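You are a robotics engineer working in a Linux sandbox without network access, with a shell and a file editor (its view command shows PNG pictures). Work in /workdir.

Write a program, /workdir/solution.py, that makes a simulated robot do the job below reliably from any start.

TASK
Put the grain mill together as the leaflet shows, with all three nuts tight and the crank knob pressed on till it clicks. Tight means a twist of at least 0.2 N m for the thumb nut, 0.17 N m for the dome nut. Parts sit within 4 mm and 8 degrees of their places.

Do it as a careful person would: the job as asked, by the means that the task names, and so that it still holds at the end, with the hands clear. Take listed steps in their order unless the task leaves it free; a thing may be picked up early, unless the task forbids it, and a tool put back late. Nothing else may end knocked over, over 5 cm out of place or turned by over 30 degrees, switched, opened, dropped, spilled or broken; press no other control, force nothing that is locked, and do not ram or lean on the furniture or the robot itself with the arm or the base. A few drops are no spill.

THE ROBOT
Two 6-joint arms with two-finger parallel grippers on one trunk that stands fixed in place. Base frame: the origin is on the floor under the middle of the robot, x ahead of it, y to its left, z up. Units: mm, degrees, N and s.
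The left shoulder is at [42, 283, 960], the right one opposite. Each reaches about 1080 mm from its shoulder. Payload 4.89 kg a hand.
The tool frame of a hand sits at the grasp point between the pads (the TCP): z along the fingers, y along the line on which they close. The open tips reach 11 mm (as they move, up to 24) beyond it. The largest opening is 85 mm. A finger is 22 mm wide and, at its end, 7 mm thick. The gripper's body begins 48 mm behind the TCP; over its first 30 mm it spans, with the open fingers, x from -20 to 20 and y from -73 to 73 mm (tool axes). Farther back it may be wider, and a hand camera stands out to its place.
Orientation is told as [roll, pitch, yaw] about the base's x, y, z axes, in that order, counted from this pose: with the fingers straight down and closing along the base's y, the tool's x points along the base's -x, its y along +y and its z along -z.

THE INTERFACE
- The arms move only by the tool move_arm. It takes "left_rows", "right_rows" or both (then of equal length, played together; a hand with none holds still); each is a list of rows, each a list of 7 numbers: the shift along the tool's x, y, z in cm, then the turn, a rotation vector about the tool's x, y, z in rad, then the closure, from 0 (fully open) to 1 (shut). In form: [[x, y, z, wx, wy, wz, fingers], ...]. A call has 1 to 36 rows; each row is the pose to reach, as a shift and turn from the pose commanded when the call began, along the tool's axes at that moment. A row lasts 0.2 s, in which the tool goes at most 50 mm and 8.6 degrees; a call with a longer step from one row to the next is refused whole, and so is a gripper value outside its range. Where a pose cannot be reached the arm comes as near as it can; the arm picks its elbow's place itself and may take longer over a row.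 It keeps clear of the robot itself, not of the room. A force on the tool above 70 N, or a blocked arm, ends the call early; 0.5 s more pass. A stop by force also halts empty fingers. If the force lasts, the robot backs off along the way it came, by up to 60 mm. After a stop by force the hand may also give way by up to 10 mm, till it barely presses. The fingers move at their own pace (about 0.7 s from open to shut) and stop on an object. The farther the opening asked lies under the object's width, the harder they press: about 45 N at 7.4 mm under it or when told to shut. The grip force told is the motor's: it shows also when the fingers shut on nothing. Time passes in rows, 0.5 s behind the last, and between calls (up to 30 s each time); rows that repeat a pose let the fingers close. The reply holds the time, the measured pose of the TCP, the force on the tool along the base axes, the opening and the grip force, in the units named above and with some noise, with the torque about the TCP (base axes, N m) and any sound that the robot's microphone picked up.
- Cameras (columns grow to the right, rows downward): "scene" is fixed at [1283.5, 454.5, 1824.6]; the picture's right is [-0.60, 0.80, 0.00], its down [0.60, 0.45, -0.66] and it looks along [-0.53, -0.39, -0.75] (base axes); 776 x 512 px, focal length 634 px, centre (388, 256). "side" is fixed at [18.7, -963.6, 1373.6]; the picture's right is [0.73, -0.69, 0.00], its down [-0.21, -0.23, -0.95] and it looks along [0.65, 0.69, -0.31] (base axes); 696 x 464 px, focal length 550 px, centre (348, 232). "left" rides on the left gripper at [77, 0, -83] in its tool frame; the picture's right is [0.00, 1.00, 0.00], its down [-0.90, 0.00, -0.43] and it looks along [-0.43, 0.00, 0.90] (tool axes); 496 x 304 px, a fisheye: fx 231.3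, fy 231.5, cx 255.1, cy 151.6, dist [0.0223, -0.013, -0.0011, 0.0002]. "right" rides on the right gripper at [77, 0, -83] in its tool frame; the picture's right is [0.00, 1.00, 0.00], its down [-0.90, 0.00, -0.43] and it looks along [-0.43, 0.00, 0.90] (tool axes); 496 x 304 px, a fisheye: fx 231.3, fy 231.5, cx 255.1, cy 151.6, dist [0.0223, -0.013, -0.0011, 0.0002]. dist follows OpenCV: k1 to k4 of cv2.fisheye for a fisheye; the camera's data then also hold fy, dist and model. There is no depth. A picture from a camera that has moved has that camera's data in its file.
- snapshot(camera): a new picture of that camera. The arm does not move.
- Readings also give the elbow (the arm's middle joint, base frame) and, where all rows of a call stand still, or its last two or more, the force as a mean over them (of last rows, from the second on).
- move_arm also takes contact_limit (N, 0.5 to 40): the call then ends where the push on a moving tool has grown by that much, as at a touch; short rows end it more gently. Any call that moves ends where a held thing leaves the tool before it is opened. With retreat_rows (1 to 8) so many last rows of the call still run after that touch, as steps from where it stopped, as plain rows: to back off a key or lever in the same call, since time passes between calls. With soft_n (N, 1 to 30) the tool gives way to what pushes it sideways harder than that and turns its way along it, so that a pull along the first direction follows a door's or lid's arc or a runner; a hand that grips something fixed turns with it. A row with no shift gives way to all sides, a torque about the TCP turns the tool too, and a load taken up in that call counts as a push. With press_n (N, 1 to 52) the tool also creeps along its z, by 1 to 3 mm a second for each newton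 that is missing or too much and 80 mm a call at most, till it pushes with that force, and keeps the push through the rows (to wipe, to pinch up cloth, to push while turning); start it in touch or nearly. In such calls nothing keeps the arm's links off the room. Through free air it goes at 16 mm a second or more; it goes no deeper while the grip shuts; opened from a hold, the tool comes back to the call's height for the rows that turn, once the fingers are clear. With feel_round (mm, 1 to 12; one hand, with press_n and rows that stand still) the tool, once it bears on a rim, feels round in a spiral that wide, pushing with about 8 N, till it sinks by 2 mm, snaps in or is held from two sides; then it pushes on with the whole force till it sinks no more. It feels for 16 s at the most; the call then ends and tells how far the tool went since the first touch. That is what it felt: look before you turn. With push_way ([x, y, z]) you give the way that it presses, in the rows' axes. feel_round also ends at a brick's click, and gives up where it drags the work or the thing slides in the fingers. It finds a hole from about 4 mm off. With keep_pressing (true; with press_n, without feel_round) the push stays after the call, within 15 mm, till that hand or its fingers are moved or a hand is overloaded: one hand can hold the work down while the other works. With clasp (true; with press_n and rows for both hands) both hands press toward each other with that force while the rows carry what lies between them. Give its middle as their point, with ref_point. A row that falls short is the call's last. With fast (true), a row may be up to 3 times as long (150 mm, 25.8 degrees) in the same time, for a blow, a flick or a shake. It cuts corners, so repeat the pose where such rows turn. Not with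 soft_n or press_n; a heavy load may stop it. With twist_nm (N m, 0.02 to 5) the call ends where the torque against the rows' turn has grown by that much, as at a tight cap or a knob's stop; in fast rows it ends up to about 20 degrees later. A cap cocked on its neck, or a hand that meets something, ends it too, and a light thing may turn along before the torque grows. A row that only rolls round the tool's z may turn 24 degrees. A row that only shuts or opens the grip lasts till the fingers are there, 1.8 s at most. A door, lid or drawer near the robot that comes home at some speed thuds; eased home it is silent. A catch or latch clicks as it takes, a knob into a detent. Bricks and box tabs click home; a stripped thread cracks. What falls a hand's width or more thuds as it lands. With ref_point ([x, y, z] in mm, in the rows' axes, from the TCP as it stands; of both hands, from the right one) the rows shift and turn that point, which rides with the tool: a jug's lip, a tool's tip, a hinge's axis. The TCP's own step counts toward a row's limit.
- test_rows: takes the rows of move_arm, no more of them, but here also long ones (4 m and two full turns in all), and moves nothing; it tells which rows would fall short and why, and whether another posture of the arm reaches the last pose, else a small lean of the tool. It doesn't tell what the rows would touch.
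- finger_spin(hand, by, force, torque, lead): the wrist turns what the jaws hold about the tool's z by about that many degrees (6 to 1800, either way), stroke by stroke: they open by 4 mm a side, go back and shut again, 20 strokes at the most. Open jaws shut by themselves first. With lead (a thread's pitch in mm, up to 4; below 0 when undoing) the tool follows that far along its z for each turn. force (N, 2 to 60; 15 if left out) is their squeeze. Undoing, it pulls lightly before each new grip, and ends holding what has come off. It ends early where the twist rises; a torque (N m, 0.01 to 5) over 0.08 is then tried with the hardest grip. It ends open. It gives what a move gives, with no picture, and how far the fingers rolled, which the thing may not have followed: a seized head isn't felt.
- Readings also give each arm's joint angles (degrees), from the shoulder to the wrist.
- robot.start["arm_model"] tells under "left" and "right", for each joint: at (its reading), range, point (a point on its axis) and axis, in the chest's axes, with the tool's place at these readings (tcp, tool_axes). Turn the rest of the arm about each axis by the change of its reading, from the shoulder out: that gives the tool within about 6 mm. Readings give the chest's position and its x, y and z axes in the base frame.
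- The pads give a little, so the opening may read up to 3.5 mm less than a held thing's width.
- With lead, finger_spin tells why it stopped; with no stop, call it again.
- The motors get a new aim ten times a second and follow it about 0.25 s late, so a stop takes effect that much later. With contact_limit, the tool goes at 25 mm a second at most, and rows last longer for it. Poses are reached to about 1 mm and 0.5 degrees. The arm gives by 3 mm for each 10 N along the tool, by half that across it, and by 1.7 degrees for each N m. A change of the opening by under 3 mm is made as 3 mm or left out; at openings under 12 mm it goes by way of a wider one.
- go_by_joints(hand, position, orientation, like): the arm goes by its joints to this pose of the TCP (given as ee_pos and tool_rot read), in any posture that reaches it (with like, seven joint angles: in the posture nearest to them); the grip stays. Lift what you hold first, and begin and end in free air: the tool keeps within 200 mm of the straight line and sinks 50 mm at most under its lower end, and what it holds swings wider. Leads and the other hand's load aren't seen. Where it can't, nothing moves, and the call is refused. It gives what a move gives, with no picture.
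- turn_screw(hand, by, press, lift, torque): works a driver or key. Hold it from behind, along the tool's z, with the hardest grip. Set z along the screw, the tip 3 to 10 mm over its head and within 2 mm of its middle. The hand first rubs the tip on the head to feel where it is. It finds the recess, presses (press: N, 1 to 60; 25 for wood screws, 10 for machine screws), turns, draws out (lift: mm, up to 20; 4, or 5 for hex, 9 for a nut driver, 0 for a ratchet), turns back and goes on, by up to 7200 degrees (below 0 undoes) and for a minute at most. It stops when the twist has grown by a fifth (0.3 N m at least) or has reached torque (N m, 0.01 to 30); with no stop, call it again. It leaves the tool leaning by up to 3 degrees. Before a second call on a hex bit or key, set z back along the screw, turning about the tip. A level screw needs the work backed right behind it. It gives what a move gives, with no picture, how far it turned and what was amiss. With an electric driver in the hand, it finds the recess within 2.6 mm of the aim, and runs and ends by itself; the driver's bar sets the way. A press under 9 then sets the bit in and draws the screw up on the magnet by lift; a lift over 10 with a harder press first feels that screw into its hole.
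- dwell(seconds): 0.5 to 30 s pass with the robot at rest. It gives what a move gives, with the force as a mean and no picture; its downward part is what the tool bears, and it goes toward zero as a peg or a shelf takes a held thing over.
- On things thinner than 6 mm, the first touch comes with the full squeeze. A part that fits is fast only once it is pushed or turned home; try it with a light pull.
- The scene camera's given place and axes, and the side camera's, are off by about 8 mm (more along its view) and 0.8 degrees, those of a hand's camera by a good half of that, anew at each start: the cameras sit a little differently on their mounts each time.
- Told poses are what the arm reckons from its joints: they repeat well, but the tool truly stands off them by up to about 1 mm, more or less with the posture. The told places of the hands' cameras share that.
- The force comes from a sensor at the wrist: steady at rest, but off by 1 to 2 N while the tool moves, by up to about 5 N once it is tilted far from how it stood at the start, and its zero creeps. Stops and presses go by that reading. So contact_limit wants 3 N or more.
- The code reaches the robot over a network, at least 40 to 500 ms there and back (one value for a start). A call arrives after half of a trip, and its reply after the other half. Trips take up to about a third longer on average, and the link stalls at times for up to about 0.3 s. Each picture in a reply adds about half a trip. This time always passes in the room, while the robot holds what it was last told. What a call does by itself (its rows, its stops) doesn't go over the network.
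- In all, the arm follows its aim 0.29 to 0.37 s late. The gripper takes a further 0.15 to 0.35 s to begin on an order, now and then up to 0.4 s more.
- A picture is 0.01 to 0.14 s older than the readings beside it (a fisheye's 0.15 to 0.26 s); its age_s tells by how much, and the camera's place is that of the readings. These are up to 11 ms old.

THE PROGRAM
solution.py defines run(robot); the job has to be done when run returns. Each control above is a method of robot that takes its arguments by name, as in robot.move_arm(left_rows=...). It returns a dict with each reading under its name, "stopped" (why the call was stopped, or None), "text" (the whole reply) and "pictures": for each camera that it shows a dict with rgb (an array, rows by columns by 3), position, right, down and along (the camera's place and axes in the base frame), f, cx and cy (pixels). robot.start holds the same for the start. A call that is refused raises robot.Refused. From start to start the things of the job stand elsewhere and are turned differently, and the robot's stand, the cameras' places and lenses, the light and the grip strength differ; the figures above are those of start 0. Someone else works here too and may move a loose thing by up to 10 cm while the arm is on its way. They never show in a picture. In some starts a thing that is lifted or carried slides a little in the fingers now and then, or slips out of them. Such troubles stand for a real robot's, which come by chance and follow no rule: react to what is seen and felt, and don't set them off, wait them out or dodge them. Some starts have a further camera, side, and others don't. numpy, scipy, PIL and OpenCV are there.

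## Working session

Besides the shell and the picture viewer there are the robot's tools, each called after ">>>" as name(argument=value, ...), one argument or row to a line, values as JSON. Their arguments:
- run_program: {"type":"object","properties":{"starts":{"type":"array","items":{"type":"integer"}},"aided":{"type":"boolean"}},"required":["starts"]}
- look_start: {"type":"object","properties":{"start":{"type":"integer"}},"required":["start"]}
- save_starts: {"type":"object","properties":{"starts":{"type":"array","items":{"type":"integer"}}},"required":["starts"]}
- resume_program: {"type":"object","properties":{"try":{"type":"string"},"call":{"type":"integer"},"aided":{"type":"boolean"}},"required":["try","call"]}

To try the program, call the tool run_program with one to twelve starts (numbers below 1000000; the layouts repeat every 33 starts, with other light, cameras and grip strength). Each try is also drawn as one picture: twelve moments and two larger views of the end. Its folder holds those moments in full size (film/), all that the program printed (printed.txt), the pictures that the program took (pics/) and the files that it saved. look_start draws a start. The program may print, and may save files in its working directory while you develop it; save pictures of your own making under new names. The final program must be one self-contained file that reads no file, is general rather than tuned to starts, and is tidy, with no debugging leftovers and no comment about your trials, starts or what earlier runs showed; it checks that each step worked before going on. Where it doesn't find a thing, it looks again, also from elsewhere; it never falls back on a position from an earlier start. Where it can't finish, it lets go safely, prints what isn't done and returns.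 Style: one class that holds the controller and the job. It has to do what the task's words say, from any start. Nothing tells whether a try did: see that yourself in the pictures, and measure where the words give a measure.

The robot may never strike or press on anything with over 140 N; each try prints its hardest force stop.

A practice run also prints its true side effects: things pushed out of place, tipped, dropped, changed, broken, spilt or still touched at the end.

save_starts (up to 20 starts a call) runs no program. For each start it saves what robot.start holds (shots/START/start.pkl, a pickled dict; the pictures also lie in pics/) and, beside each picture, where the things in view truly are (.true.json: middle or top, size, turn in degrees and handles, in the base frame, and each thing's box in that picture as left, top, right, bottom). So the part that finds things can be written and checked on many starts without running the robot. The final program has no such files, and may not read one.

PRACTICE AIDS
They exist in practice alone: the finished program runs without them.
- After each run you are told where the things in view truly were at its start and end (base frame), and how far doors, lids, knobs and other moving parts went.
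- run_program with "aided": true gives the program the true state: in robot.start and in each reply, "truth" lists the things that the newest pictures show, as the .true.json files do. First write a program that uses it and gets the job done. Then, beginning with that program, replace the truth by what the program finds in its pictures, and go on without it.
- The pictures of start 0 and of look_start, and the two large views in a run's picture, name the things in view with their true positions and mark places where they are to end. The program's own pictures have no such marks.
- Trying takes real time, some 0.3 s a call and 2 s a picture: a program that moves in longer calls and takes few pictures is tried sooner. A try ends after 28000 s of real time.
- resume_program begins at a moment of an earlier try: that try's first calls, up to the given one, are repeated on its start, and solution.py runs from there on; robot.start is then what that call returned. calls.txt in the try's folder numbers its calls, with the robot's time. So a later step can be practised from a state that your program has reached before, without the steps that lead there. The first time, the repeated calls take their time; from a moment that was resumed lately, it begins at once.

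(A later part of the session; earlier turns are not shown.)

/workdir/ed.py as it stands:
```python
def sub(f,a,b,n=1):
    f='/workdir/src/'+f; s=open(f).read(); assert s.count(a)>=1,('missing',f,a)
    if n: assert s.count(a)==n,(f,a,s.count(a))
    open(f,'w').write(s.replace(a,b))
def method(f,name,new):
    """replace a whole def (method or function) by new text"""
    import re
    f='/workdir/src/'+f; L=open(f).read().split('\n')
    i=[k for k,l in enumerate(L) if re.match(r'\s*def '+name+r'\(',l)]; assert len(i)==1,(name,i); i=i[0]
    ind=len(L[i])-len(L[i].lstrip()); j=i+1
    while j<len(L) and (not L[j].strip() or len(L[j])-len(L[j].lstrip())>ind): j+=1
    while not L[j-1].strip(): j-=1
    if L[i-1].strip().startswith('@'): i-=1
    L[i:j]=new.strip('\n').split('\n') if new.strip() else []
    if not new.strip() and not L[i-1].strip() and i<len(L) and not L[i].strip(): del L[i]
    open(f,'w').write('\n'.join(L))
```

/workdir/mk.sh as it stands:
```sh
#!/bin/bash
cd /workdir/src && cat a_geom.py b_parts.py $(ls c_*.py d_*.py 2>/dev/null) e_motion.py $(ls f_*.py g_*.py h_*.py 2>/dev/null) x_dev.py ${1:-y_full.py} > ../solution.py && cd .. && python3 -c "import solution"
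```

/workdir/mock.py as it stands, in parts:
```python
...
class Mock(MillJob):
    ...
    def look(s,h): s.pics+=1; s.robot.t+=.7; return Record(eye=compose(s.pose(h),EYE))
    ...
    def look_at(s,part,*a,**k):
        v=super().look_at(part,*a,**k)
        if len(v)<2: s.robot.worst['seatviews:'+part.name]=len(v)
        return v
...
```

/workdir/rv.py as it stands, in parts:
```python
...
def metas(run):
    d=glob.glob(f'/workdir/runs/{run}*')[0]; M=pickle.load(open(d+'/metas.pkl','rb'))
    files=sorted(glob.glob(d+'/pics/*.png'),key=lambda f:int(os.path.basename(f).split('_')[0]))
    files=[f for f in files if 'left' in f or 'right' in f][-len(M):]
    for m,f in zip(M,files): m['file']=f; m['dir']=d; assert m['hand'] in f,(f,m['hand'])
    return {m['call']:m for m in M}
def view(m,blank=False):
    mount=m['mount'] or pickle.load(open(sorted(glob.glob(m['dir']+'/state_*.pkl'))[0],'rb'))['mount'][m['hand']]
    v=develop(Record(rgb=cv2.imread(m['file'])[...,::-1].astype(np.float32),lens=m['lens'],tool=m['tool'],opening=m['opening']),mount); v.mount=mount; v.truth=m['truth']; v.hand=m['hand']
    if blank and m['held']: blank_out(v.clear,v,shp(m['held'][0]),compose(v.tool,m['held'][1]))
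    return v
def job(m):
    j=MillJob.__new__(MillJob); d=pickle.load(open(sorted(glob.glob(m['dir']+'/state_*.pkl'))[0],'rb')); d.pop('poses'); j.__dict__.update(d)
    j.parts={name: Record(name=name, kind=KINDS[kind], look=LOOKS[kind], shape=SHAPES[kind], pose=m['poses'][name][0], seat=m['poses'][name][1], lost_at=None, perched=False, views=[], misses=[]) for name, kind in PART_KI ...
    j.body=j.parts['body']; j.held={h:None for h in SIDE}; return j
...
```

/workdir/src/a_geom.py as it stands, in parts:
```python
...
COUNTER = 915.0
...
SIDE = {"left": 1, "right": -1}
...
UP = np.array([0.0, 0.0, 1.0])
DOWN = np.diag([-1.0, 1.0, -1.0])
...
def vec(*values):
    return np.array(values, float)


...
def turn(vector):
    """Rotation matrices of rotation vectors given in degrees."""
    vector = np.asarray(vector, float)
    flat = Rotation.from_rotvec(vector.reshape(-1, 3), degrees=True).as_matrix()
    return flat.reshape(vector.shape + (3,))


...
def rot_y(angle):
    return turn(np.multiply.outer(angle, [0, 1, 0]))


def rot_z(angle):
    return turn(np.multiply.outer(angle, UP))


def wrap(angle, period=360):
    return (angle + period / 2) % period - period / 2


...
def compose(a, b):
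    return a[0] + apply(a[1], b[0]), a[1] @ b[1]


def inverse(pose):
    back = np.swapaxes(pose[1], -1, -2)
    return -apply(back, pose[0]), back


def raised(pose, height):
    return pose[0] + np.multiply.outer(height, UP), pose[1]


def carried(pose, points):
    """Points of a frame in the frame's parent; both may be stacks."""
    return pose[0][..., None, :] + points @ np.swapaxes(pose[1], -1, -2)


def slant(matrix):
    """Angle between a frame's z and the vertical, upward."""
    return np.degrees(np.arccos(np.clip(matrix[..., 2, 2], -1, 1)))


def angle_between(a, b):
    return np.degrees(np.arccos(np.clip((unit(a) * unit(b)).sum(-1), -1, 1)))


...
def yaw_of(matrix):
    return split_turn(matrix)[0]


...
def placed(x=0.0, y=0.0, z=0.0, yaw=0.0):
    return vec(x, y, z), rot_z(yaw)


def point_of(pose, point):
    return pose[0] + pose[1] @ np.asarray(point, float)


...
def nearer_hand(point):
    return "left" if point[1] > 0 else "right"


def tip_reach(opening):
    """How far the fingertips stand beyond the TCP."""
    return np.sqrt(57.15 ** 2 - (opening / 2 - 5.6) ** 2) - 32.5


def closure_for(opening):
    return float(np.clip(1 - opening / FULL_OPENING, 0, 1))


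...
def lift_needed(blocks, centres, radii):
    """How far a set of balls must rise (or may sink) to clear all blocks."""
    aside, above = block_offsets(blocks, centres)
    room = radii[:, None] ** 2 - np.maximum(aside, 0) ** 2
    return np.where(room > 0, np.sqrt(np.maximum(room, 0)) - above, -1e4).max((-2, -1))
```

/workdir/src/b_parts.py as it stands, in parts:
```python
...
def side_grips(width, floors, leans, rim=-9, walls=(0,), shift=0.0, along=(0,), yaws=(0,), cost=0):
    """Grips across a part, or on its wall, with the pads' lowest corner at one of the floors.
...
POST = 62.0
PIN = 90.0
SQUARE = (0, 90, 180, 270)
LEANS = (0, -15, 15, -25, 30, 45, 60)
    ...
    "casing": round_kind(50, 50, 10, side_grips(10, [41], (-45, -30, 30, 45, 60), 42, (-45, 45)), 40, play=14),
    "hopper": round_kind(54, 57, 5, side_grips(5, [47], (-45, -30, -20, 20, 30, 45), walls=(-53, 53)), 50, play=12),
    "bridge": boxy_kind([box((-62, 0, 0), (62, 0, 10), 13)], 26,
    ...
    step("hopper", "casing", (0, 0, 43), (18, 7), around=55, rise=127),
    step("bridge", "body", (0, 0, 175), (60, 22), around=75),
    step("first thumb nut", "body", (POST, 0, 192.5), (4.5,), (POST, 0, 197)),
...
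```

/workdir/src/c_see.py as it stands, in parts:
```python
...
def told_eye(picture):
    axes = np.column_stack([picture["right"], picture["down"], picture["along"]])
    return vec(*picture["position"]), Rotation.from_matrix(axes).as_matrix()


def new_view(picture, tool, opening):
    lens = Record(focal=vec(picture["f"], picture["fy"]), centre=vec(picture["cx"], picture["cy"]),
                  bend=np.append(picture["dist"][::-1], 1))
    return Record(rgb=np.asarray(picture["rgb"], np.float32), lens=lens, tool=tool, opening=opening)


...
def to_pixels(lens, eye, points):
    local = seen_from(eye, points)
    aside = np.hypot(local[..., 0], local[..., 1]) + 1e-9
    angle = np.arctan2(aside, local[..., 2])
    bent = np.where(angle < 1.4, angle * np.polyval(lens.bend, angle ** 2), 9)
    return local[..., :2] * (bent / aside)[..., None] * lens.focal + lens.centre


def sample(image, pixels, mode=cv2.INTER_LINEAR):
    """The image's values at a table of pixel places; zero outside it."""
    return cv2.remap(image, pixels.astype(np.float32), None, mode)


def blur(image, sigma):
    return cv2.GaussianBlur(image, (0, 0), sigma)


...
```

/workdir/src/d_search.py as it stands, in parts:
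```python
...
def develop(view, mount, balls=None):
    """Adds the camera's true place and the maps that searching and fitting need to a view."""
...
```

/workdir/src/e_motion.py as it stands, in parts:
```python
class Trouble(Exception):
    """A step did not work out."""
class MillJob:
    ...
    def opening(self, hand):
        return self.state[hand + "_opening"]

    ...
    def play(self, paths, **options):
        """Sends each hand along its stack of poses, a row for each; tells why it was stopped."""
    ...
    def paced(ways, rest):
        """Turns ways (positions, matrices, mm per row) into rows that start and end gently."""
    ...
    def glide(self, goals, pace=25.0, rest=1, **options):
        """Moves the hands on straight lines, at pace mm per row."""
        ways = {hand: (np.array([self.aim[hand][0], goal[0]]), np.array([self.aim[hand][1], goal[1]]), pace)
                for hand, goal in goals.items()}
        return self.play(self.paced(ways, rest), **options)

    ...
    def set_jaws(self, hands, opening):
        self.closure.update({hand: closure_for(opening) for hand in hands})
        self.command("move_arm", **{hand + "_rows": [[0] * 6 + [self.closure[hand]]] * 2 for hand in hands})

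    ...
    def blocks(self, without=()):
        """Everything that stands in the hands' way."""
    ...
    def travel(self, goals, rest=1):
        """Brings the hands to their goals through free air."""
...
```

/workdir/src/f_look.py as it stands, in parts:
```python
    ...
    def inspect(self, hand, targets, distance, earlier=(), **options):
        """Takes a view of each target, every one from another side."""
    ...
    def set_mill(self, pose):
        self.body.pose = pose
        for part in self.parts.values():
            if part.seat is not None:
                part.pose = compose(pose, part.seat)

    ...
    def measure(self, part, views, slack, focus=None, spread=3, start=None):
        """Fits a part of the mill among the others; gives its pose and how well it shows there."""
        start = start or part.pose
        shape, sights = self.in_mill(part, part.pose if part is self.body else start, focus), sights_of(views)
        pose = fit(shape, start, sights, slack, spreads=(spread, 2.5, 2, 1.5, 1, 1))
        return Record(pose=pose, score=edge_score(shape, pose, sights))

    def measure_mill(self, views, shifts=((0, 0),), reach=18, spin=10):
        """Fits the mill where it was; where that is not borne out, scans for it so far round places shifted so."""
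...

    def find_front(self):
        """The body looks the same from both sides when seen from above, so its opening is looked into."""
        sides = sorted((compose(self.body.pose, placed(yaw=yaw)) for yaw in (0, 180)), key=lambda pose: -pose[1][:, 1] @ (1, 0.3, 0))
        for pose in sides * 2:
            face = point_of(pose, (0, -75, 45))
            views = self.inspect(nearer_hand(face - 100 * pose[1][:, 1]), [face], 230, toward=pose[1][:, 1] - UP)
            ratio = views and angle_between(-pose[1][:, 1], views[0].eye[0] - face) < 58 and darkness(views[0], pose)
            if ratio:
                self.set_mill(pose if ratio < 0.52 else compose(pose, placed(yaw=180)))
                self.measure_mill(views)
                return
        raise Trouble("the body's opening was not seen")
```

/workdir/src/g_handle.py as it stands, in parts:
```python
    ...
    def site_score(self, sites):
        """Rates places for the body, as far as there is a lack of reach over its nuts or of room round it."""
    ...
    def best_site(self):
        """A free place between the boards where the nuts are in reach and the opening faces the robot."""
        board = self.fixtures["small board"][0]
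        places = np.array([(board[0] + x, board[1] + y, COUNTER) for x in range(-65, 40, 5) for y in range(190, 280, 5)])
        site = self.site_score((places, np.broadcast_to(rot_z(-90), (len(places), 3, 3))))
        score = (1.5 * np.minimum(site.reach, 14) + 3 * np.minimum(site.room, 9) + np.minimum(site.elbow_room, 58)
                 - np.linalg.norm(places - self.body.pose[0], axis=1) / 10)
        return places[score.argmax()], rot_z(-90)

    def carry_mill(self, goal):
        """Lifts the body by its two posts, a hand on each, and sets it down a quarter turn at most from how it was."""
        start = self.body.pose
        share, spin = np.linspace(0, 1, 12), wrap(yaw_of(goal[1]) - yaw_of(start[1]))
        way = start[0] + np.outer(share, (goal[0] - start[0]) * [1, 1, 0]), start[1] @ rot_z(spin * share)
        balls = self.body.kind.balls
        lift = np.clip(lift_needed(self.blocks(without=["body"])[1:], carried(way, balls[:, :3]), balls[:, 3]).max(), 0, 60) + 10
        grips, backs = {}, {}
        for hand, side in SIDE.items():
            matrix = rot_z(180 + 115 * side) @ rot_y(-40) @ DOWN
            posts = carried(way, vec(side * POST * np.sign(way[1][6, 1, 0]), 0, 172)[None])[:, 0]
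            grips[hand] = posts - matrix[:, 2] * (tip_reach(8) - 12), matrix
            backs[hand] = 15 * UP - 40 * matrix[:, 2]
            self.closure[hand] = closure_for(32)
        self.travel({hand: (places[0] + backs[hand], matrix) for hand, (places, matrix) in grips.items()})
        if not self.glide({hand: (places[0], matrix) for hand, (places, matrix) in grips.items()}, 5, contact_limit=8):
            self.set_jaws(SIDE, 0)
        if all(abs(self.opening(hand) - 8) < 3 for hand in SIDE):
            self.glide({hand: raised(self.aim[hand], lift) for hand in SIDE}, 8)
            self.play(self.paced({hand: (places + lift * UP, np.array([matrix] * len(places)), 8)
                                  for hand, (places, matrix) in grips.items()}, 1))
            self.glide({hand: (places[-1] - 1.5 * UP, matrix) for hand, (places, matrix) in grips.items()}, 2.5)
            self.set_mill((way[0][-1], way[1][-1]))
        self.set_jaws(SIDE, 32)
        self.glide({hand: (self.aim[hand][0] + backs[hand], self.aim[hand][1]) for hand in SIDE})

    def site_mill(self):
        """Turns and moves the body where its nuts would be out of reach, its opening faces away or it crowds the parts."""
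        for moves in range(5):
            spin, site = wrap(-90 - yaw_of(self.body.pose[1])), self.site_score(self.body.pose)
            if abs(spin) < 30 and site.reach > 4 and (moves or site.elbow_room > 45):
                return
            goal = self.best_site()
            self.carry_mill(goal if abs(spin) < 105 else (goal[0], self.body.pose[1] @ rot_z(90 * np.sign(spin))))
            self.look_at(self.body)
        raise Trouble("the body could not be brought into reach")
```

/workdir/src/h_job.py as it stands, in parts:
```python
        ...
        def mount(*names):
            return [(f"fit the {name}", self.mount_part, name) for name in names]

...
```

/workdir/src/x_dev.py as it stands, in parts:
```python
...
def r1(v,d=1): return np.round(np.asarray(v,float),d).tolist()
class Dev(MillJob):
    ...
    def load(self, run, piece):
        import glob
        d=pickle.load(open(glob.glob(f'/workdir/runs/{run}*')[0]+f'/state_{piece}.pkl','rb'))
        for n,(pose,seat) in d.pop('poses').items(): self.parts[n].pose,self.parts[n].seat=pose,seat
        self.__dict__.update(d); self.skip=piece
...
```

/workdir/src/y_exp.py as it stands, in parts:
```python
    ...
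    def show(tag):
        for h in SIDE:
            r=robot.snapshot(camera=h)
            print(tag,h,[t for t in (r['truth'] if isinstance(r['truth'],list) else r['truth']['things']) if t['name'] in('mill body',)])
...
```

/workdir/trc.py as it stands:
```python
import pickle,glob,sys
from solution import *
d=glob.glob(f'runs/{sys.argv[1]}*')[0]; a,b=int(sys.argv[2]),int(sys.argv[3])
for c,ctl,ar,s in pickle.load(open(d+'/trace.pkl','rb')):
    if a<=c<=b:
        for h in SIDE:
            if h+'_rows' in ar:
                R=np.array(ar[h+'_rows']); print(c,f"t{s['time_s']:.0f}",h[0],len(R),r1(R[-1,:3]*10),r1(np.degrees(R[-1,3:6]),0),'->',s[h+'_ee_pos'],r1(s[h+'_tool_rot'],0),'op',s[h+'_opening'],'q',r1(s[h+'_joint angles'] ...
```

```bash
cd /workdir && cat o0.txt o1.txt | sort -n | cut -c1-200; python3 -c "
import cv2,numpy as np
d='runs/035_start121/pics/'
I=lambda n: cv2.imread(d+n+'.png')
cv2.imwrite('v_carry.png',np.vstack([np.hstack([I('062_left'),I('063_right')]),np.hstack([I('066_left'),I('067_right')]),np.hstack([I('069_left'),I('070_right')])]))"; python3 trc.py 034_start121 43 52 | cut -c1-250
```

```text
0 cpu18 t1420 n394 p147 MOVE[-52.0, 8.0]-91 SHIFT[-60.0, -167.0, 15.0]w30t90 knob:r-8/t8 {}
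1 cpu14 t1374 n385 p142 MOVE[-2.0, 4.0]-93 collar:r-21/t14 knob:r-18/t22 {}
2 cpu20 t1445 n399 p148 missing spring MOVE[-13.0, 19.0]-90 MOVE[0.0, 0.0]-86 SHIFT[-20.0, 580.0, 8.0]w5t0 tray:l-0/t0 {}
3 cpu17 t1366 n376 p144 SHIFT[-10.0, 510.0, 9.0]w30t0 feed co:r-8/t10 spring:r-20/t15 feed co:l-15/t30 {}
4 cpu14 t1371 n382 p142 MOVE[2.0, 4.0]-12 collar:r-16/t15 {}
5 cpu14 t1398 n386 p142 MOVE[1.0, 3.0]-91 {}
6 cpu14 t1324 n366 p138 spring:r-16/t28 feed co:r-16/t45 {}
7 cpu14 t1366 n384 p144 MOVE[-0.0, 12.0]2 {}
8 cpu19 t1393 n387 p146 MOVE[-30.0, 13.0]-5 SHIFT[-20.0, 580.0, 10.0]w5t0 tray:l-0/t1 {}
9 cpu14 t1372 n383 p142 MOVE[2.0, 12.0]3 {}
10 cpu15 t1378 n384 p142 MOVE[-42.0, 19.0]0 crank:r-28/t30 {}
11 cpu42 t1425 n393 p146 MOVE[11.0, 5.0]5 SHIFT[-18.0, 531.0, 9.0]w8t0 crank:l-0/t0 knob:r-21/t18 {}
12 cpu14 t1376 n385 p143 MOVE[1.0, 10.0]80 {}
13 cpu14 t1346 n375 p140 MOVE[-28.0, 8.0]-13 knob:r-21/t25 {}
14 cpu42 t1396 n387 p147 SHIFT[79.0, 688.0, 8.0]w8t0 crank:l-1/t0 {}
15 cpu14 t1344 n381 p142 missing spring MOVE[1.0, 15.0]-12 {}
16 cpu19 t1385 n384 p144 SHIFT[-70.0, -204.0, 15.0]w47t90 knob:r-12/t9 {}
17 cpu15 t1420 n397 p146 MOVE[-3.0, 16.0]-90 MOVE[0.0, 0.0]-85 {}
18 cpu14 t1375 n373 p142 collar:r-41/t36 knob:r-20/t16 {}
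19 cpu15 t1407 n394 p144 MOVE[-1.0, 23.0]-90 MOVE[0.0, 0.0]-90 {}
20 cpu15 t1327 n371 p140 {}
21 cpu20 t1411 n396 p147 MOVE[32.0, 11.0]-1 SHIFT[-60.0, -100.0, 18.0]w20t90 collar:r-15/t15 collar:r-19/t30 {}
22 cpu23 t1409 n389 p146 MOVE[1.0, 25.0]2 SHIFT[-70.0, -180.0, 0.0]w23.5t0 dome nu:r-8/t15 !!feed cone: there is no room to grip the feed cone @put_in>pick SHIFT[-70.0, -204.0, 15.0]w47t90 knob:r-12/t
24 cpu15 t1383 n384 p142 MOVE[-0.0, 9.0]-10 collar:r-15/t15 {}
25 cpu14 t1355 n375 p140 {}
27 cpu14 t1384 n387 p141 MOVE[-2.0, 17.0]7 {}
28 cpu14 t1378 n376 p141 MOVE[-91.0, 38.0]100 knob:l-21/t25 {}
29 cpu14 t1360 n382 p142 MOVE[1.0, 13.0]-9 {}
44 t149 l 18 [41.6, 68.0, 103.3] [33.0, -30.0, 91.0] -> [538.3, 113.3, 1142.3] [0.0, -40.0, -65.0] op 32.0 q [4.0, -7.0, 0.0, 110.0, 126.0, 56.0, -54.0]  
44 t149 r 18 [-242.0, 543.3, 37.7] [-23.0, -36.0, -62.0] -> [662.2, 53.9, 1140.6] [0.0, -40.0, 65.0] op 32.5 q [20.0, 20.0, 0.0, 82.0, 133.0, 63.0, -38.0]  
45 t152 l 14 [9.7, -0.1, 51.4] [0.0, -0.0, -0.0] -> [548.5, 90.0, 1097.0] [0.0, -40.0, -65.0] op 32.0 q [7.0, -2.0, 0.0, 113.0, 136.0, 57.0, -50.0]  
45 t152 r 14 [9.4, 0.1, 51.1] [-0.0, -0.0, -0.0] -> [672.9, 77.1, 1095.4] [0.0, -40.0, 65.0] op 32.5 q [21.0, 25.0, 0.0, 82.0, 138.0, 64.0, -36.0]  
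46 t154 l 2 [0.0, 0.0, 0.0] [0.0, 0.0, 0.0] -> [548.4, 90.0, 1097.0] [0.0, -40.0, -65.0] op 8.0 q [7.0, -2.0, 0.0, 113.0, 135.0, 57.0, -50.0]  
46 t154 r 2 [0.0, 0.0, 0.0] [0.0, 0.0, 0.0] -> [673.1, 76.9, 1095.4] [-0.0, -40.0, 65.0] op 8.0 q [21.0, 25.0, 0.0, 82.0, 138.0, 64.0, -36.0]  
47 t157 l 12 [-43.1, 0.0, -51.4] [0.0, 0.0, 0.0] -> [548.7, 89.8, 1161.4] [-1.0, -40.0, -64.0] op 7.6 q [7.0, -4.0, 0.0, 105.0, 125.0, 57.0, -50.0]  
47 t157 r 12 [-43.1, 0.0, -51.4] [0.0, 0.0, 0.0] -> [673.1, 76.0, 1166.0] [2.0, -40.0, 64.0] op 8.4 q [21.0, 23.0, 0.0, 74.0, 128.0, 63.0, -36.0]  
48 t161 l 16 [22.3, 85.3, -22.7] [-0.0, -0.0, 1.0] -> [612.5, 156.0, 1168.1] [2.0, -41.0, -67.0] op 8.0 q [-1.0, -0.0, 0.0, 100.0, 120.0, 54.0, -61.0]  
48 t161 r 16 [63.3, 29.6, -49.0] [1.0, -0.0, -1.0] -> [612.3, 16.9, 1159.2] [0.0, -40.0, 65.0] op 8.8 q [18.0, 11.0, 0.0, 91.0, 132.0, 62.0, -40.0]  
49 t169 l 32 [46.6, -2.8, 56.1] [1.0, 1.0, -2.0] -> [611.9, 154.4, 1108.5] [2.0, -41.0, -67.0] op 11.2 q [-1.0, 2.0, 0.0, 107.0, 129.0, 54.0, -61.0]  
49 t169 r 32 [41.9, -0.5, 48.4] [-0.0, 0.0, 0.0] -> [613.8, 12.3, 1103.4] [-0.0, -40.0, 66.0] op 10.4 q [17.0, 13.0, 0.0, 97.0, 140.0, 61.0, -41.0]  
50 t171 l 2 [0.0, 0.0, 0.0] [0.0, 0.0, 0.0] -> [611.1, 153.6, 1093.8] [-1.0, -40.0, -64.0] op 32.0 q [-1.0, 3.0, 0.0, 107.0, 128.0, 54.0, -59.0]  
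50 t171 r 2 [0.0, 0.0, 0.0] [0.0, 0.0, 0.0] -> [614.4, 12.9, 1103.5] [1.0, -40.0, 65.0] op 31.6 q [17.0, 14.0, 0.0, 96.0, 138.0, 60.0, -41.0]  
51 t173 l 5 [-10.3, 1.1, -51.4] [0.0, 0.0, 0.0] -> [602.3, 176.7, 1139.5] [-1.0, -40.0, -64.0] op 32.0 q [-4.0, -1.0, 0.0, 104.0, 119.0, 53.0, -63.0]  
51 t173 r 5 [-10.0, 0.1, -51.4] [0.0, 0.0, 0.0] -> [601.8, -7.2, 1141.7] [-2.0, -40.0, 66.0] op 31.6 q [16.0, 9.0, 0.0, 96.0, 134.0, 62.0, -42.0]  
52 t177 r 15 [371.2, -39.7, -358.2] [22.0, 36.0, 63.0] -> [419.5, -489.7, 1179.6] [-0.0, -0.0, -0.0] op 31.6 q [-32.0, -20.0, 0.0, 101.0, 81.0, 90.0, -32.0]  
```

View /workdir/v_carry.png

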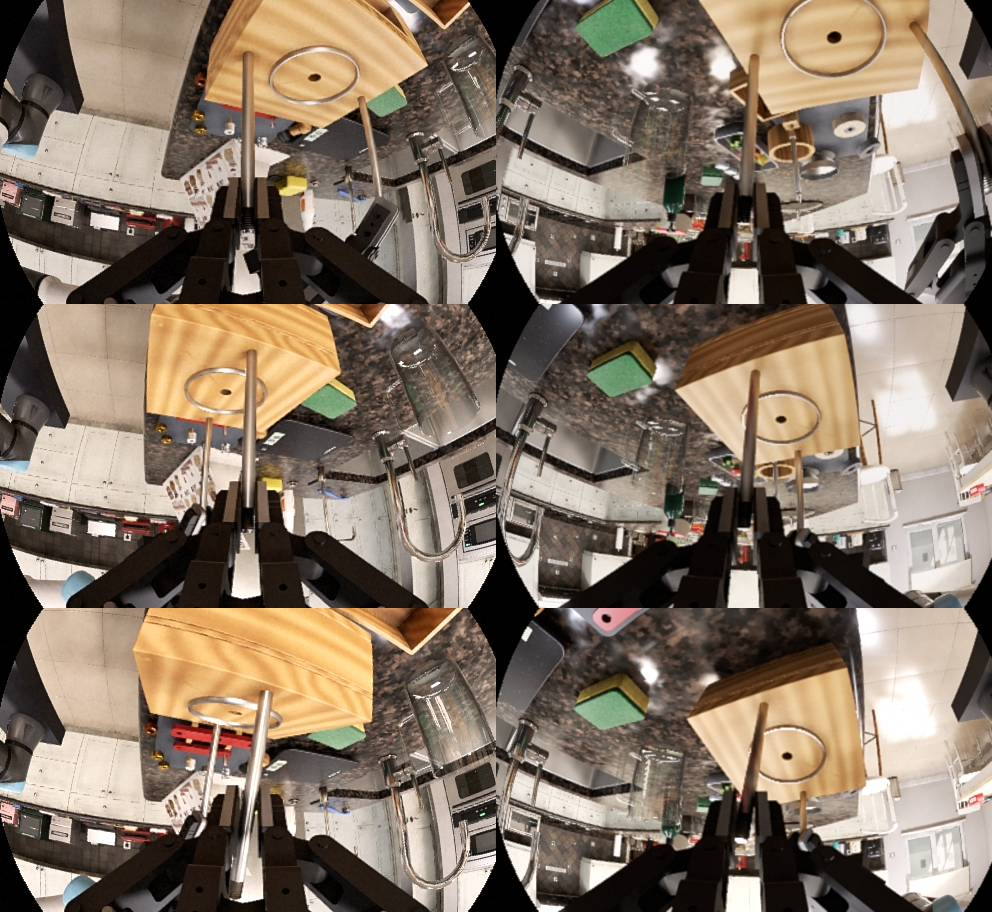

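```bash
cd /workdir && cat > e1.py <<'EOF'
from ed import *
method('d_search.py','darkness','''
def front_signs(view, pose):
    """Whether the face at the body's front has lettering along its top, and is dark below; None if it does not show."""
    x, z = np.meshgrid(np.arange(-36.0, 37), np.arange(38.0, 69))
    pixels = to_pixels(view.lens, view.eye, carried(pose, np.stack([x, np.full_like(x, -75), z], -1)))
    if sample(view.clear, pixels, cv2.INTER_NEAREST).mean() < 0.95:
        return None
    grey = sample(view.rgb, pixels).mean(-1)
    band = np.log(grey[-8:].mean(0) + 5)
    return np.std(band - cv2.blur(band[None], (11, 1))[0]) > 0.03, grey[:13].mean() < 0.73 * grey[-11:].mean()
''')
method('f_look.py','find_front','''
    def find_front(self):
        """The body looks the same from both sides when seen from above, so its faces are looked at."""
        sides = sorted((compose(self.body.pose, placed(yaw=yaw)) for yaw in (0, 180)), key=lambda pose: -pose[1][:, 1] @ (1, 0.3, 0))
        for turn_no, pose in enumerate(sides * 2):
            face = point_of(pose, (0, -75, 45))
            views = self.inspect(nearer_hand(face - 100 * pose[1][:, 1]), [face], 230, toward=pose[1][:, 1] - UP)
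            if views and angle_between(-pose[1][:, 1], views[0].eye[0] - face) < 58:
                self.set_mill(pose)
                self.measure_mill(views)
                signs = front_signs(views[0], self.body.pose)
                if signs and (signs[0] == signs[1] or turn_no > 1):
                    self.set_mill(compose(self.body.pose, placed(yaw=0 if signs[0] else 180)))
                    return
        raise Trouble("the body's opening was not seen")
''')
sub('f_look.py','turn_no','count',0)
EOF
python3 e1.py && ./mk.sh && cat > fr2.py <<'EOF'
from rv import *
for d in sorted(glob.glob('runs/03[34]_start*'))+sorted(glob.glob('runs/029_start*')):
    run=os.path.basename(d); M=metas(run)
    for c,m in M.items():
        if m['piece']==1 and m['truth'] and 'body' in m['truth']:
            t=m['truth']['body']; v=view(m); j=job(m); j.mill_lost=False
            for y in (0,180):
                near=compose(j.body.pose,placed(yaw=y)); face=point_of(near,(0,-75,45)); ang=angle_between(-near[1][:,1],v.eye[0]-face)
                if ang>58: continue
                j.set_mill(near); j.measure_mill([v]); print(run,c,'front' if abs(wrap(yaw_of(near[1])-t['yaw']))<30 else 'back ',round(ang),front_signs(v,j.body.pose)); break
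EOF
export OMP_NUM_THREADS=1; python3 fr2.py
cat > hg.py <<'EOF'
from rv import *
import json,time
from itertools import product
M=metas('034_start121'); j=job(M[max(c for c in M if c<46)])
tr={c:s for c,ctl,a,s in pickle.load(open('runs/034_start121/trace.pkl','rb'))}
def V(n):
    hand=n[4:]; pic=json.load(open(f'runs/035_start121/pics/{n}.json')); pic['rgb']=cv2.imread(f'runs/035_start121/pics/{n}.png')[...,::-1]
    return develop(new_view(pic,compose(told_eye(pic),inverse(j.told_mount[hand])),8),j.mount[hand])
for names,call,yaw in((('062_left','063_right'),47,None),(('066_left','067_right'),48,90)):
    views=[V(n) for n in names]; s=tr[call]; mid=(vec(*s['left_ee_pos'])+s['right_ee_pos'])/2
    pose=placed(*(j.body.pose[0][:2] if yaw is None else (613,87)),COUNTER+67,yaw_of(j.body.pose[1]) if yaw is None else yaw)
    R=[];t=time.process_time()
    for slide,swing,tilt in product((0,12),(0,-9,9),(0,-7,7)):
        start=compose(compose(pose,(vec(0,0,172-slide),turn((swing,tilt,0)))),placed(0,0,-172))
        f=j.measure(j.body,views,(6,6,6,5,5,3),None,6,start); R.append((round(f.score,2),slide,swing,tilt,r1(point_of(f.pose,(0,0,98.5))),r1(slant(f.pose[1])),r1(yaw_of(f.pose[1]))))
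    print(pose[0],time.process_time()-t,R[0]); [print('  ',r) for r in sorted(R)[::-1][:8]]
EOF
python3 hg.py
```

```text
033_start66 29 front 50 (np.True_, np.True_)
033_start68 30 back  48 (np.False_, np.False_)
033_start69 30 front 47 (np.True_, np.True_)
033_start76 29 front 49 (np.True_, np.True_)
034_start107 30 front 49 (np.True_, np.True_)
034_start110 29 front 49 (np.True_, np.True_)
034_start113 30 front 49 (np.True_, np.True_)
034_start115 29 front 47 (np.True_, np.True_)
034_start117 29 front 48 (np.True_, np.True_)
034_start120 29 front 48 (np.True_, np.True_)
034_start121 30 front 48 (np.True_, np.True_)
034_start122 29 front 48 (np.True_, np.True_)
029_start12 30 back  48 (np.False_, np.False_)
029_start20 30 front 50 (np.True_, np.True_)
029_start29 29 front 50 (np.True_, np.True_)
029_start7 29 front 49 (np.True_, np.True_)
[615.88580379  80.37582202 982.        ] 0.614067416 (np.float64(0.3), 0, 0, 0, [614.0, 81.4, 1080.5], 0.5, -0.7)
   (np.float64(0.56), 12, 9, 7, [609.4, 88.7, 1068.2], 5.4, -1.2)
   (np.float64(0.3), 0, 0, 0, [614.0, 81.4, 1080.5], 0.5, -0.7)
   (np.float64(0.29), 12, 9, 0, [616.5, 90.0, 1069.5], 9.3, -1.1)
   (np.float64(0.29), 0, 9, 7, [607.9, 92.7, 1080.4], 10.8, -0.7)
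   (np.float64(0.27), 12, 0, 7, [609.0, 81.9, 1070.9], 4.6, -3.4)
   (np.float64(0.27), 12, 0, 0, [613.9, 80.8, 1068.1], 1.1, -0.6)
   (np.float64(0.27), 0, 0, 7, [606.4, 81.3, 1082.1], 6.1, -1.1)
   (np.float64(0.25), 0, 9, 0, [613.6, 93.7, 1080.8], 9.1, -2.4)
[613.  87. 982.] 0.60266196 (np.float64(0.32), 0, 0, 0, [615.7, 86.9, 1079.4], 2.7, 89.7)
   (np.float64(0.62), 12, 0, -7, [616.3, 99.1, 1067.4], 7.7, 90.4)
   (np.float64(0.39), 0, 0, -7, [616.6, 96.6, 1076.6], 7.5, 90.2)
   (np.float64(0.35), 12, 0, 0, [614.3, 87.0, 1068.0], 1.5, 89.6)
   (np.float64(0.34), 12, 0, 7, [614.4, 78.9, 1069.3], 6.1, 89.9)
   (np.float64(0.33), 0, 0, 7, [615.7, 81.0, 1078.6], 6.7, 90.9)
   (np.float64(0.32), 0, 0, 0, [615.7, 86.9, 1079.4], 2.7, 89.7)
   (np.float64(0.3), 12, -9, 7, [623.1, 79.7, 1070.4], 9.9, 89.3)
   (np.float64(0.26), 12, -9, -7, [622.8, 97.9, 1070.5], 10.0, 89.5)
```

```bash
cd /workdir && cat > e2.py <<'EOF'
from ed import *
method('g_handle.py','carry_mill','''
    def hang_mill(self, pose):
        """Looks whether the body has slid or swung in the two hands, and if so brings it back into this pose."""
        views, best = [self.look(hand) for hand in SIDE], None
        for slide, swing, tilt in product((0, 5, 10, 15), (0, -4, 4, -8, 8, -13, 13), (0, -4, 4, -8, 8)):
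            start = compose(compose(pose, ((POST_GRIP - slide) * UP, turn((swing, tilt, 0)))), placed(0, 0, -POST_GRIP))
            found = self.measure(self.body, views, (6, 6, 6, 5, 5, 3), None, 6, start)
            best = found if not best or found.score > best.score else best
            if best.score > 0.52:
                break
        if best.score > 0.4 and np.linalg.norm(best.pose[0] - pose[0]) > 4:
            change = compose(pose, inverse(best.pose))
            self.glide({hand: compose(change, self.aim[hand]) for hand in SIDE}, 5)

    def carry_mill(self, goal):
        """Lifts the body by its two posts, a hand on each, and sets it down a quarter turn at most from how it was."""
        start = self.body.pose
        share, spin = np.linspace(0, 1, 12), wrap(yaw_of(goal[1]) - yaw_of(start[1]))
        way = start[0] + np.outer(share, (goal[0] - start[0]) * [1, 1, 0]), start[1] @ rot_z(spin * share)
        balls, end = self.body.kind.balls, (way[0][-1], way[1][-1])
        lift = np.clip(lift_needed(self.blocks(without=["body"])[1:], carried(way, balls[:, :3]), balls[:, 3]).max(), 0, 60) + 10
        posts, grips, backs = {}, {}, {}
        for hand, side in SIDE.items():
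            matrix = rot_z(180 + 115 * side) @ rot_y(-40) @ DOWN
            posts[hand] = carried(way, vec(side * POST * np.sign(way[1][6, 1, 0]), 0, POST_GRIP)[None])[:, 0]
            grips[hand] = posts[hand][0] - matrix[:, 2] * (tip_reach(8) - 12), matrix
            backs[hand] = 15 * UP - 40 * matrix[:, 2]
            self.closure[hand] = closure_for(32)
        self.travel({hand: (place + backs[hand], matrix) for hand, (place, matrix) in grips.items()})
        if not self.glide(grips, 5, contact_limit=8):
            self.set_jaws(SIDE, 0)
        if all(abs(self.opening(hand) - 8) < 3 for hand in SIDE):
            self.glide({hand: raised(self.aim[hand], lift) for hand in SIDE}, 8, rest=3)
            self.hang_mill(raised(start, lift))
            self.play(self.paced({hand: (place + posts[hand] - posts[hand][0], np.array([matrix] * len(share)), 8)
                                  for hand, (place, matrix) in self.aim.items()}, 3))
            self.hang_mill(raised(end, lift))
            self.glide({hand: raised(self.aim[hand], -lift - 2) for hand in SIDE}, 2.5)
            self.set_mill(end)
        self.set_jaws(SIDE, 32)
        self.glide({hand: (self.aim[hand][0] + backs[hand], self.aim[hand][1]) for hand in SIDE})
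''')
method('g_handle.py','site_mill','''
    def site_mill(self):
        """Turns and moves the body where its nuts would be out of reach, its opening faces away or it crowds the parts."""
        level = True
        for moves in range(5):
            spin, site = wrap(-90 - yaw_of(self.body.pose[1])), self.site_score(self.body.pose)
            if level and abs(spin) < 30 and site.reach > 4 and (moves or site.elbow_room > 45):
                return
            goal = self.best_site()
            self.carry_mill(goal if abs(spin) < 105 else (goal[0], self.body.pose[1] @ rot_z(90 * np.sign(spin))))
            level = slant(self.measure(self.body, self.look_at(self.body), (3, 3, 3, 3, 3, 2), spread=5).pose[1]) < 2
        raise Trouble("the body could not be brought into reach")
''')
sub('g_handle.py','3 * np.minimum(site.room, 9) +','3 * np.minimum(site.room, 9) + np.minimum(site.room, 20) / 2\n                 +')
sub('g_handle.py','''np.minimum(site.elbow_room, 58)
                 - np''','np.minimum(site.elbow_room, 58) - np')
sub('b_parts.py','PIN = 90.0\n','POST_GRIP = 172.0\nPIN = 90.0\n')
sub('b_parts.py','side_grips(5, [47],','side_grips(5, [44.5],')
sub('b_parts.py','(0, 0, 175), (60, 22), around','(0, 0, 175), (60, 22, 6), around')
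EOF
python3 e2.py; grep -n "gauge" runs/03[34]_start*/log.txt | grep -v "^$" > /tmp/g.txt; python3 - <<'EOF'
import glob,re
for d in sorted(glob.glob('/workdir/runs/03[34]_start*')):
    cur=None; out=[]
    for l in open(d+'/log.txt'):
        if '==' in l: cur=l.split('==')[1].split('cpu')[0].strip()
        if 'gauge' in l and any(k in cur for k in('casing','hopper','tray')): print(d[-12:],cur[-7:],l.strip()[:130].replace('gauge',''))
EOF
```

```text
/033_start66  casing #156 t436    SLID [3.3, -1.5, 0.1] [2.6, 5.7, -1.4] 0.43 err [0.6, -0.1, 0.4] tilt 6/3 yaw -28/-111
/033_start66  casing #158 t441    [0.1, -0.1, 0.1] [0.2, 0.1, -0.2] 0.40 err [0.5, -0.2, 0.2] tilt 0/5 yaw -28/-111
/033_start66  hopper #177 t492    [-0.2, -0.0, -0.1] [-0.3, -0.2, 0.2] 0.41 err [-0.5, 1.2, -0.7] tilt 0/1 yaw -28/-126
/033_start66  hopper #179 t497    [-0.2, -0.0, -0.2] [-0.4, -0.2, 0.2] 0.40 err [-0.2, 1.9, -1.2] tilt 0/2 yaw -29/-127
/033_start66 nt_tray #660 t1753    [-0.1, -0.1, -0.2] [0.5, -0.8, -0.3] 0.44 err [0.5, 1.6, 0.7] tilt 1/1 yaw -88/-88
/033_start68  casing #175 t474    SLID [2.1, -2.9, 3.4] [3.6, -0.9, -2.2] 0.36 err [3.0, -3.0, -1.6] tilt 4/4 yaw -29/-112
/033_start68  casing #177 t478    [0.1, 0.1, 0.1] [-0.1, 0.1, 0.0] 0.36 err [3.5, -2.2, -1.3] tilt 0/1 yaw -30/-112
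/033_start68  hopper #196 t528    SLID [1.2, -1.7, 2.3] [2.1, 0.6, -1.2] 0.48 err [1.3, 1.1, -0.5] tilt 2/3 yaw -29/-131
/033_start68  hopper #198 t532    [0.0, -0.3, 0.2] [0.1, 0.1, -0.1] 0.50 err [1.6, 0.9, -0.8] tilt 0/0 yaw -29/-132
/033_start68 nt_tray #641 t1573    [-0.0, 0.0, 0.2] [1.1, -0.4, 0.3] 0.36 err [-0.4, -1.5, -0.0] tilt 1/0 yaw -91/-90
/033_start69  casing #157 t436    [0.2, -0.0, -0.1] [-0.1, -0.8, 0.1] 0.58 err [2.1, -0.4, -0.0] tilt 1/0 yaw -30/59
/033_start69  casing #159 t440    [0.2, 0.0, -0.1] [-0.2, -0.7, 0.1] 0.56 err [1.8, -0.6, -0.0] tilt 0/1 yaw -30/59
/033_start69  hopper #178 t489    [0.1, -0.1, 0.2] [-0.5, -0.1, 0.3] 0.49 err [1.3, 0.7, -0.2] tilt 1/0 yaw -30/-140
/033_start69  hopper #180 t494    [0.1, -0.2, 0.3] [-0.5, -0.1, 0.3] 0.48 err [1.1, -0.2, 0.3] tilt 0/0 yaw -30/-140
/033_start69 nt_tray #560 t1418    [-0.0, 0.1, 0.1] [0.0, -0.7, 0.1] 0.51 err [-0.0, -3.1, 4.1] tilt 1/1 yaw -90/-90
/033_start69 nt_tray #581 t1454    [-0.0, 0.0, 0.1] [0.1, -0.7, 0.2] 0.52 err [-0.1, -2.6, 4.5] tilt 0/0 yaw -90/-90
/033_start69 nt_tray #602 t1492    [0.0, 0.1, 0.1] [-0.0, -0.6, 0.1] 0.51 err [0.0, -2.9, 4.2] tilt 0/1 yaw -90/-90
/033_start69 nt_tray #642 t1581    SLID [-0.8, -0.0, 0.8] [0.1, -5.6, 0.1] 0.53 err [0.1, -2.2, 4.3] tilt 6/1 yaw -90/-90
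/033_start69 nt_tray #666 t1624    SLID [-2.9, 0.2, 4.1] [-0.4, 0.3, -0.5] 0.53 err [-0.2, -3.4, 3.5] tilt 1/4 yaw -90/-90
/033_start76  casing #156 t434    SLID [4.7, -1.2, 2.7] [2.8, 3.5, -1.6] 0.46 err [0.7, -0.3, -1.3] tilt 5/4 yaw -30/137
/033_start76  casing #158 t438    [0.1, 0.1, -0.1] [0.3, -0.2, -0.2] 0.49 err [1.0, -0.6, -1.8] tilt 0/0 yaw -30/137
/033_start76  hopper #177 t492    SLID [1.1, -1.6, 2.0] [1.2, 0.2, -0.7] 0.60 err [0.6, 0.4, 0.0] tilt 1/1 yaw -30/-131
/033_start76  hopper #179 t498    [-0.0, -0.1, 0.0] [-0.1, 0.0, 0.1] 0.60 err [-0.5, 0.9, -0.6] tilt 0/0 yaw -30/-131
/033_start76 nt_tray #531 t1449    [-0.2, -0.2, -0.3] [0.9, -0.1, -0.6] 0.36 err [-1.2, 1.0, 0.4] tilt 1/1 yaw -90/-90
/033_start76 nt_tray #552 t1491    [-0.1, -0.1, -0.2] [0.8, -0.1, -0.5] 0.35 err [-0.6, 1.3, 1.3] tilt 0/1 yaw -90/-90
034_start107  casing #170 t494    SLID [1.5, 0.0, 2.5] [0.6, 0.4, -0.4] 0.45 err [2.6, 0.3, -2.9] tilt 1/0 yaw -29/-119
034_start107  casing #172 t499    [-0.0, 0.0, -0.1] [0.1, -0.1, -0.0] 0.44 err [2.9, 0.8, -2.7] tilt 0/0 yaw -30/-120
034_start107  hopper #192 t555    [0.1, -0.2, 0.2] [-0.6, 0.1, 0.3] 0.36 err [0.7, 3.4, 0.1] tilt 1/1 yaw -29/52
034_start107  hopper #194 t560    [0.1, -0.2, 0.3] [-0.6, 0.1, 0.4] 0.35 err [0.3, 2.9, 0.3] tilt 0/1 yaw -30/51
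034_start107 nt_tray #690 t1878    [-0.1, -0.3, -0.2] [1.0, -1.3, -0.0] 0.40 err [0.4, 1.0, 1.6] tilt 2/1 yaw -80/-81
034_start107 nt_tray #705 t1911    [-0.1, -0.3, -0.2] [1.0, -1.4, -0.0] 0.39 err [1.1, 1.3, 1.3] tilt 0/2 yaw -80/-81
034_start107 nt_tray #720 t1944    [-0.1, -0.3, -0.3] [1.0, -1.4, -0.0] 0.40 err [1.4, 1.4, 2.0] tilt 0/1 yaw -81/-81
034_start107 nt_tray #754 t2036    [-0.1, -0.2, -0.0] [0.2, -1.4, -0.3] 0.44 err [1.4, 0.1, 1.5] tilt 2/1 yaw -80/-81
034_start107 nt_tray #769 t2069    [-0.1, -0.3, -0.2] [0.5, -1.3, -0.2] 0.42 err [1.1, 0.7, 0.6] tilt 1/1 yaw -81/-81
034_start107 nt_tray #784 t2102    [-0.1, -0.3, -0.2] [0.8, -1.2, -0.1] 0.38 err [0.9, 0.6, 1.6] tilt 0/1 yaw -81/-81
034_start107 nt_tray #818 t2192    [-0.2, 0.1, 0.2] [-0.9, -1.6, -0.7] 0.47 err [-1.1, 0.5, 4.7] tilt 2/1 yaw -81/-81
034_start107 nt_tray #833 t2223    [-0.2, 0.1, 0.2] [-1.0, -1.5, -0.6] 0.50 err [-1.9, 0.4, 4.7] tilt 0/1 yaw -81/-81
034_start107 nt_tray #848 t2253    [-0.3, 0.1, 0.2] [-1.0, -1.6, -0.7] 0.51 err [-1.6, 0.4, 4.3] tilt 0/1 yaw -81/-81
034_start107 nt_tray #882 t2342    [-0.1, -0.0, 0.0] [-0.2, -0.2, -0.5] 0.47 err [1.8, 0.8, 0.0] tilt 0/1 yaw -80/-81
034_start107 nt_tray #897 t2376    [-0.1, 0.0, -0.0] [-0.2, -0.2, -0.5] 0.48 err [1.1, 0.3, -0.1] tilt 0/1 yaw -81/-81
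034_start107 nt_tray #912 t2409    [-0.1, 0.0, -0.0] [-0.3, -0.2, -0.5] 0.47 err [1.7, 0.6, -0.2] tilt 0/1 yaw -81/-81
034_start110  casing #166 t459    [0.2, -0.1, 0.1] [0.3, -2.4, -0.2] 0.32 err [2.5, -1.6, 1.3] tilt 2/1 yaw -30/87
034_start110  casing #168 t464    [0.2, -0.1, 0.1] [0.2, -2.4, -0.1] 0.32 err [2.7, -1.1, 0.6] tilt 0/3 yaw -30/87
034_start110  hopper #187 t514    [0.0, -0.0, 0.0] [0.1, 0.4, -0.0] 0.13 err [10.0, 6.6, 19.4] tilt 1/17 yaw -30/-141
034_start110  hopper #189 t519    SLID [-1.4, -6.5, 10.2] [7.2, -11.5, -5.6] 0.37 err [-2.7, -0.7, 1.4] tilt 15/15 yaw -29/-148
034_start113  casing #172 t462    [0.1, -0.0, -0.0] [-0.3, -0.6, 0.2] 0.63 err [1.3, 0.1, 0.3] tilt 1/0 yaw -30/52
034_start113  casing #174 t466    [0.1, -0.0, -0.0] [-0.3, -0.7, 0.2] 0.62 err [2.0, -0.0, 0.4] tilt 0/1 yaw -30/52
034_start113  hopper #194 t515    [-0.0, -0.2, 0.2] [-0.5, 0.2, 0.3] 0.46 err [0.6, 1.0, 0.0] tilt 0/0 yaw -30/118
034_start113  hopper #196 t520    [0.0, -0.2, 0.2] [-0.4, 0.1, 0.2] 0.44 err [0.8, 2.0, 0.4] tilt 0/1 yaw -30/118
034_start113 nt_tray #654 t1604    [0.0, -0.1, 0.1] [-0.9, -1.0, -0.4] 0.48 err [1.5, 1.7, -0.2] tilt 1/0 yaw -98/-99
034_start113 nt_tray #669 t1636    [0.1, -0.1, 0.0] [-1.1, -1.3, -0.1] 0.44 err [1.4, 1.0, 0.2] tilt 0/1 yaw -99/-99
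034_start113 nt_tray #684 t1668    [0.1, -0.1, 0.1] [-0.9, -1.7, -0.1] 0.45 err [1.4, 1.7, -0.9] tilt 0/1 yaw -99/-99
034_start113 nt_tray #716 t1750    [-0.0, -0.2, 0.0] [-0.7, 0.0, -0.5] 0.37 err [2.1, 1.2, 5.8] tilt 1/5 yaw -99/-99
034_start113 nt_tray #731 t1781    SLID [1.5, -0.2, 5.7] [-0.5, 0.4, -0.4] 0.54 err [2.7, 0.9, -0.7] tilt 1/1 yaw -99/-100
034_start113 nt_tray #746 t1814    [0.0, -0.1, -0.1] [-0.0, -0.6, 0.0] 0.57 err [2.6, 0.8, -0.9] tilt 1/0 yaw -99/-100
034_start113 nt_tray #778 t1891    [0.0, -0.1, 0.1] [-0.8, -0.8, -0.3] 0.46 err [1.9, 1.6, -0.1] tilt 1/0 yaw -99/-99
034_start113 nt_tray #793 t1922    SLID [1.1, -0.1, 4.7] [-1.0, -0.1, -0.5] 0.50 err [1.5, 1.8, -0.6] tilt 1/1 yaw -99/-99
034_start113 nt_tray #808 t1954    [-0.1, -0.1, -0.1] [0.2, -0.4, 0.0] 0.53 err [2.0, 1.5, -1.0] tilt 0/1 yaw -99/-100
034_start113 nt_tray #840 t2034    [0.2, -0.2, -0.0] [0.1, -0.9, -0.3] 0.45 err [2.0, 1.7, 1.5] tilt 1/1 yaw -99/-99
034_start113 nt_tray #855 t2066    [0.2, -0.2, -0.0] [0.9, -0.7, -0.4] 0.40 err [1.1, 1.4, 2.0] tilt 1/2 yaw -99/-100
034_start113 nt_tray #870 t2099    SLID [1.5, -0.1, 5.9] [-0.8, -0.0, -0.5] 0.52 err [2.1, 1.5, 0.3] tilt 2/2 yaw -99/-100
034_start115  casing #143 t440    SLID [1.6, 0.1, 2.5] [0.7, -0.2, -0.4] 0.43 err [2.5, -0.9, -2.2] tilt 1/1 yaw -36/63
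034_start115  casing #145 t445    [0.0, 0.1, -0.1] [0.2, -0.2, -0.1] 0.44 err [2.4, -1.1, -2.8] tilt 0/0 yaw -36/63
034_start115  hopper #164 t501    SLID [2.9, 1.7, 4.8] [-2.2, -0.7, 1.3] 0.46 err [3.6, -0.7, -1.8] tilt 3/3 yaw 24/58
034_start115  hopper #166 t507    [0.2, 0.1, 0.2] [-0.1, 0.1, 0.1] 0.49 err [3.6, -0.6, -1.5] tilt 0/1 yaw 24/59
034_start115 nt_tray #553 t1628    [-0.1, -0.1, -0.1] [0.4, -0.5, -0.6] 0.43 err [0.5, 1.1, 0.1] tilt 1/0 yaw -105/-106
034_start117  casing #169 t493    [0.4, -0.2, 0.2] [0.2, -1.7, -0.1] 0.36 err [0.5, -1.8, 0.4] tilt 1/0 yaw -35/-129
034_start117  casing #171 t498    [0.4, -0.1, 0.2] [-0.0, -1.6, 0.0] 0.39 err [0.6, -1.2, 0.9] tilt 0/1 yaw -35/-129
034_start117  hopper #190 t551    [0.1, -0.2, 0.2] [-0.8, 0.1, 0.5] 0.37 err [-0.5, 1.8, 2.4] tilt 1/0 yaw -35/-136
034_start117  hopper #192 t556    [0.1, -0.1, 0.2] [-0.8, 0.0, 0.4] 0.35 err [-0.5, 1.8, 2.0] tilt 0/1 yaw -36/-136
034_start117 nt_tray #611 t1650    [-0.1, -0.1, -0.2] [0.4, -0.2, -1.0] 0.36 err [-0.5, 1.6, 1.9] tilt 1/1 yaw -104/-104
034_start120  casing #155 t402    [0.4, -0.0, 0.1] [-0.1, -0.4, 0.0] 0.55 err [1.4, 0.1, -0.3] tilt 0/1 yaw -30/-127
034_start120  casing #157 t406    [0.4, -0.0, 0.2] [-0.1, -0.5, 0.1] 0.54 err [1.7, -0.2, -0.3] tilt 0/1 yaw -30/-127
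034_start120  hopper #176 t454    [0.0, 0.2, 0.2] [0.1, 0.3, -0.1] 0.39 err [0.0, -2.3, -0.2] tilt 0/0 yaw 30/-49
034_start120  hopper #178 t459    [0.1, 0.1, 0.2] [0.0, 0.2, -0.0] 0.35 err [0.2, -2.2, 0.3] tilt 0/1 yaw 30/-49
034_start120 nt_tray #535 t1361    [-0.2, -0.0, -0.2] [0.8, -0.0, -0.2] 0.47 err [0.6, 1.5, 0.9] tilt 1/0 yaw -99/-99
034_start122  casing #159 t474    [0.3, -0.1, 0.2] [-0.0, -0.6, 0.0] 0.54 err [1.8, -0.7, -0.4] tilt 1/0 yaw -30/-67
034_start122  casing #161 t478    [0.3, -0.0, 0.2] [0.1, -0.6, -0.0] 0.52 err [2.3, -0.8, 0.5] tilt 0/1 yaw -30/-67
034_start122  hopper #180 t532    SLID [0.7, 1.5, 1.7] [-0.6, 0.1, 0.4] 0.46 err [0.9, -0.0, -0.6] tilt 1/1 yaw 30/119
034_start122  hopper #182 t538    [-0.2, -0.0, -0.1] [0.3, -0.2, -0.1] 0.58 err [0.5, 0.0, -0.9] tilt 0/1 yaw 30/119
034_start122 nt_tray #576 t1596    [-0.1, -0.0, -0.0] [0.2, -0.7, 0.3] 0.50 err [1.6, -1.6, 1.0] tilt 1/0 yaw -82/-82
```

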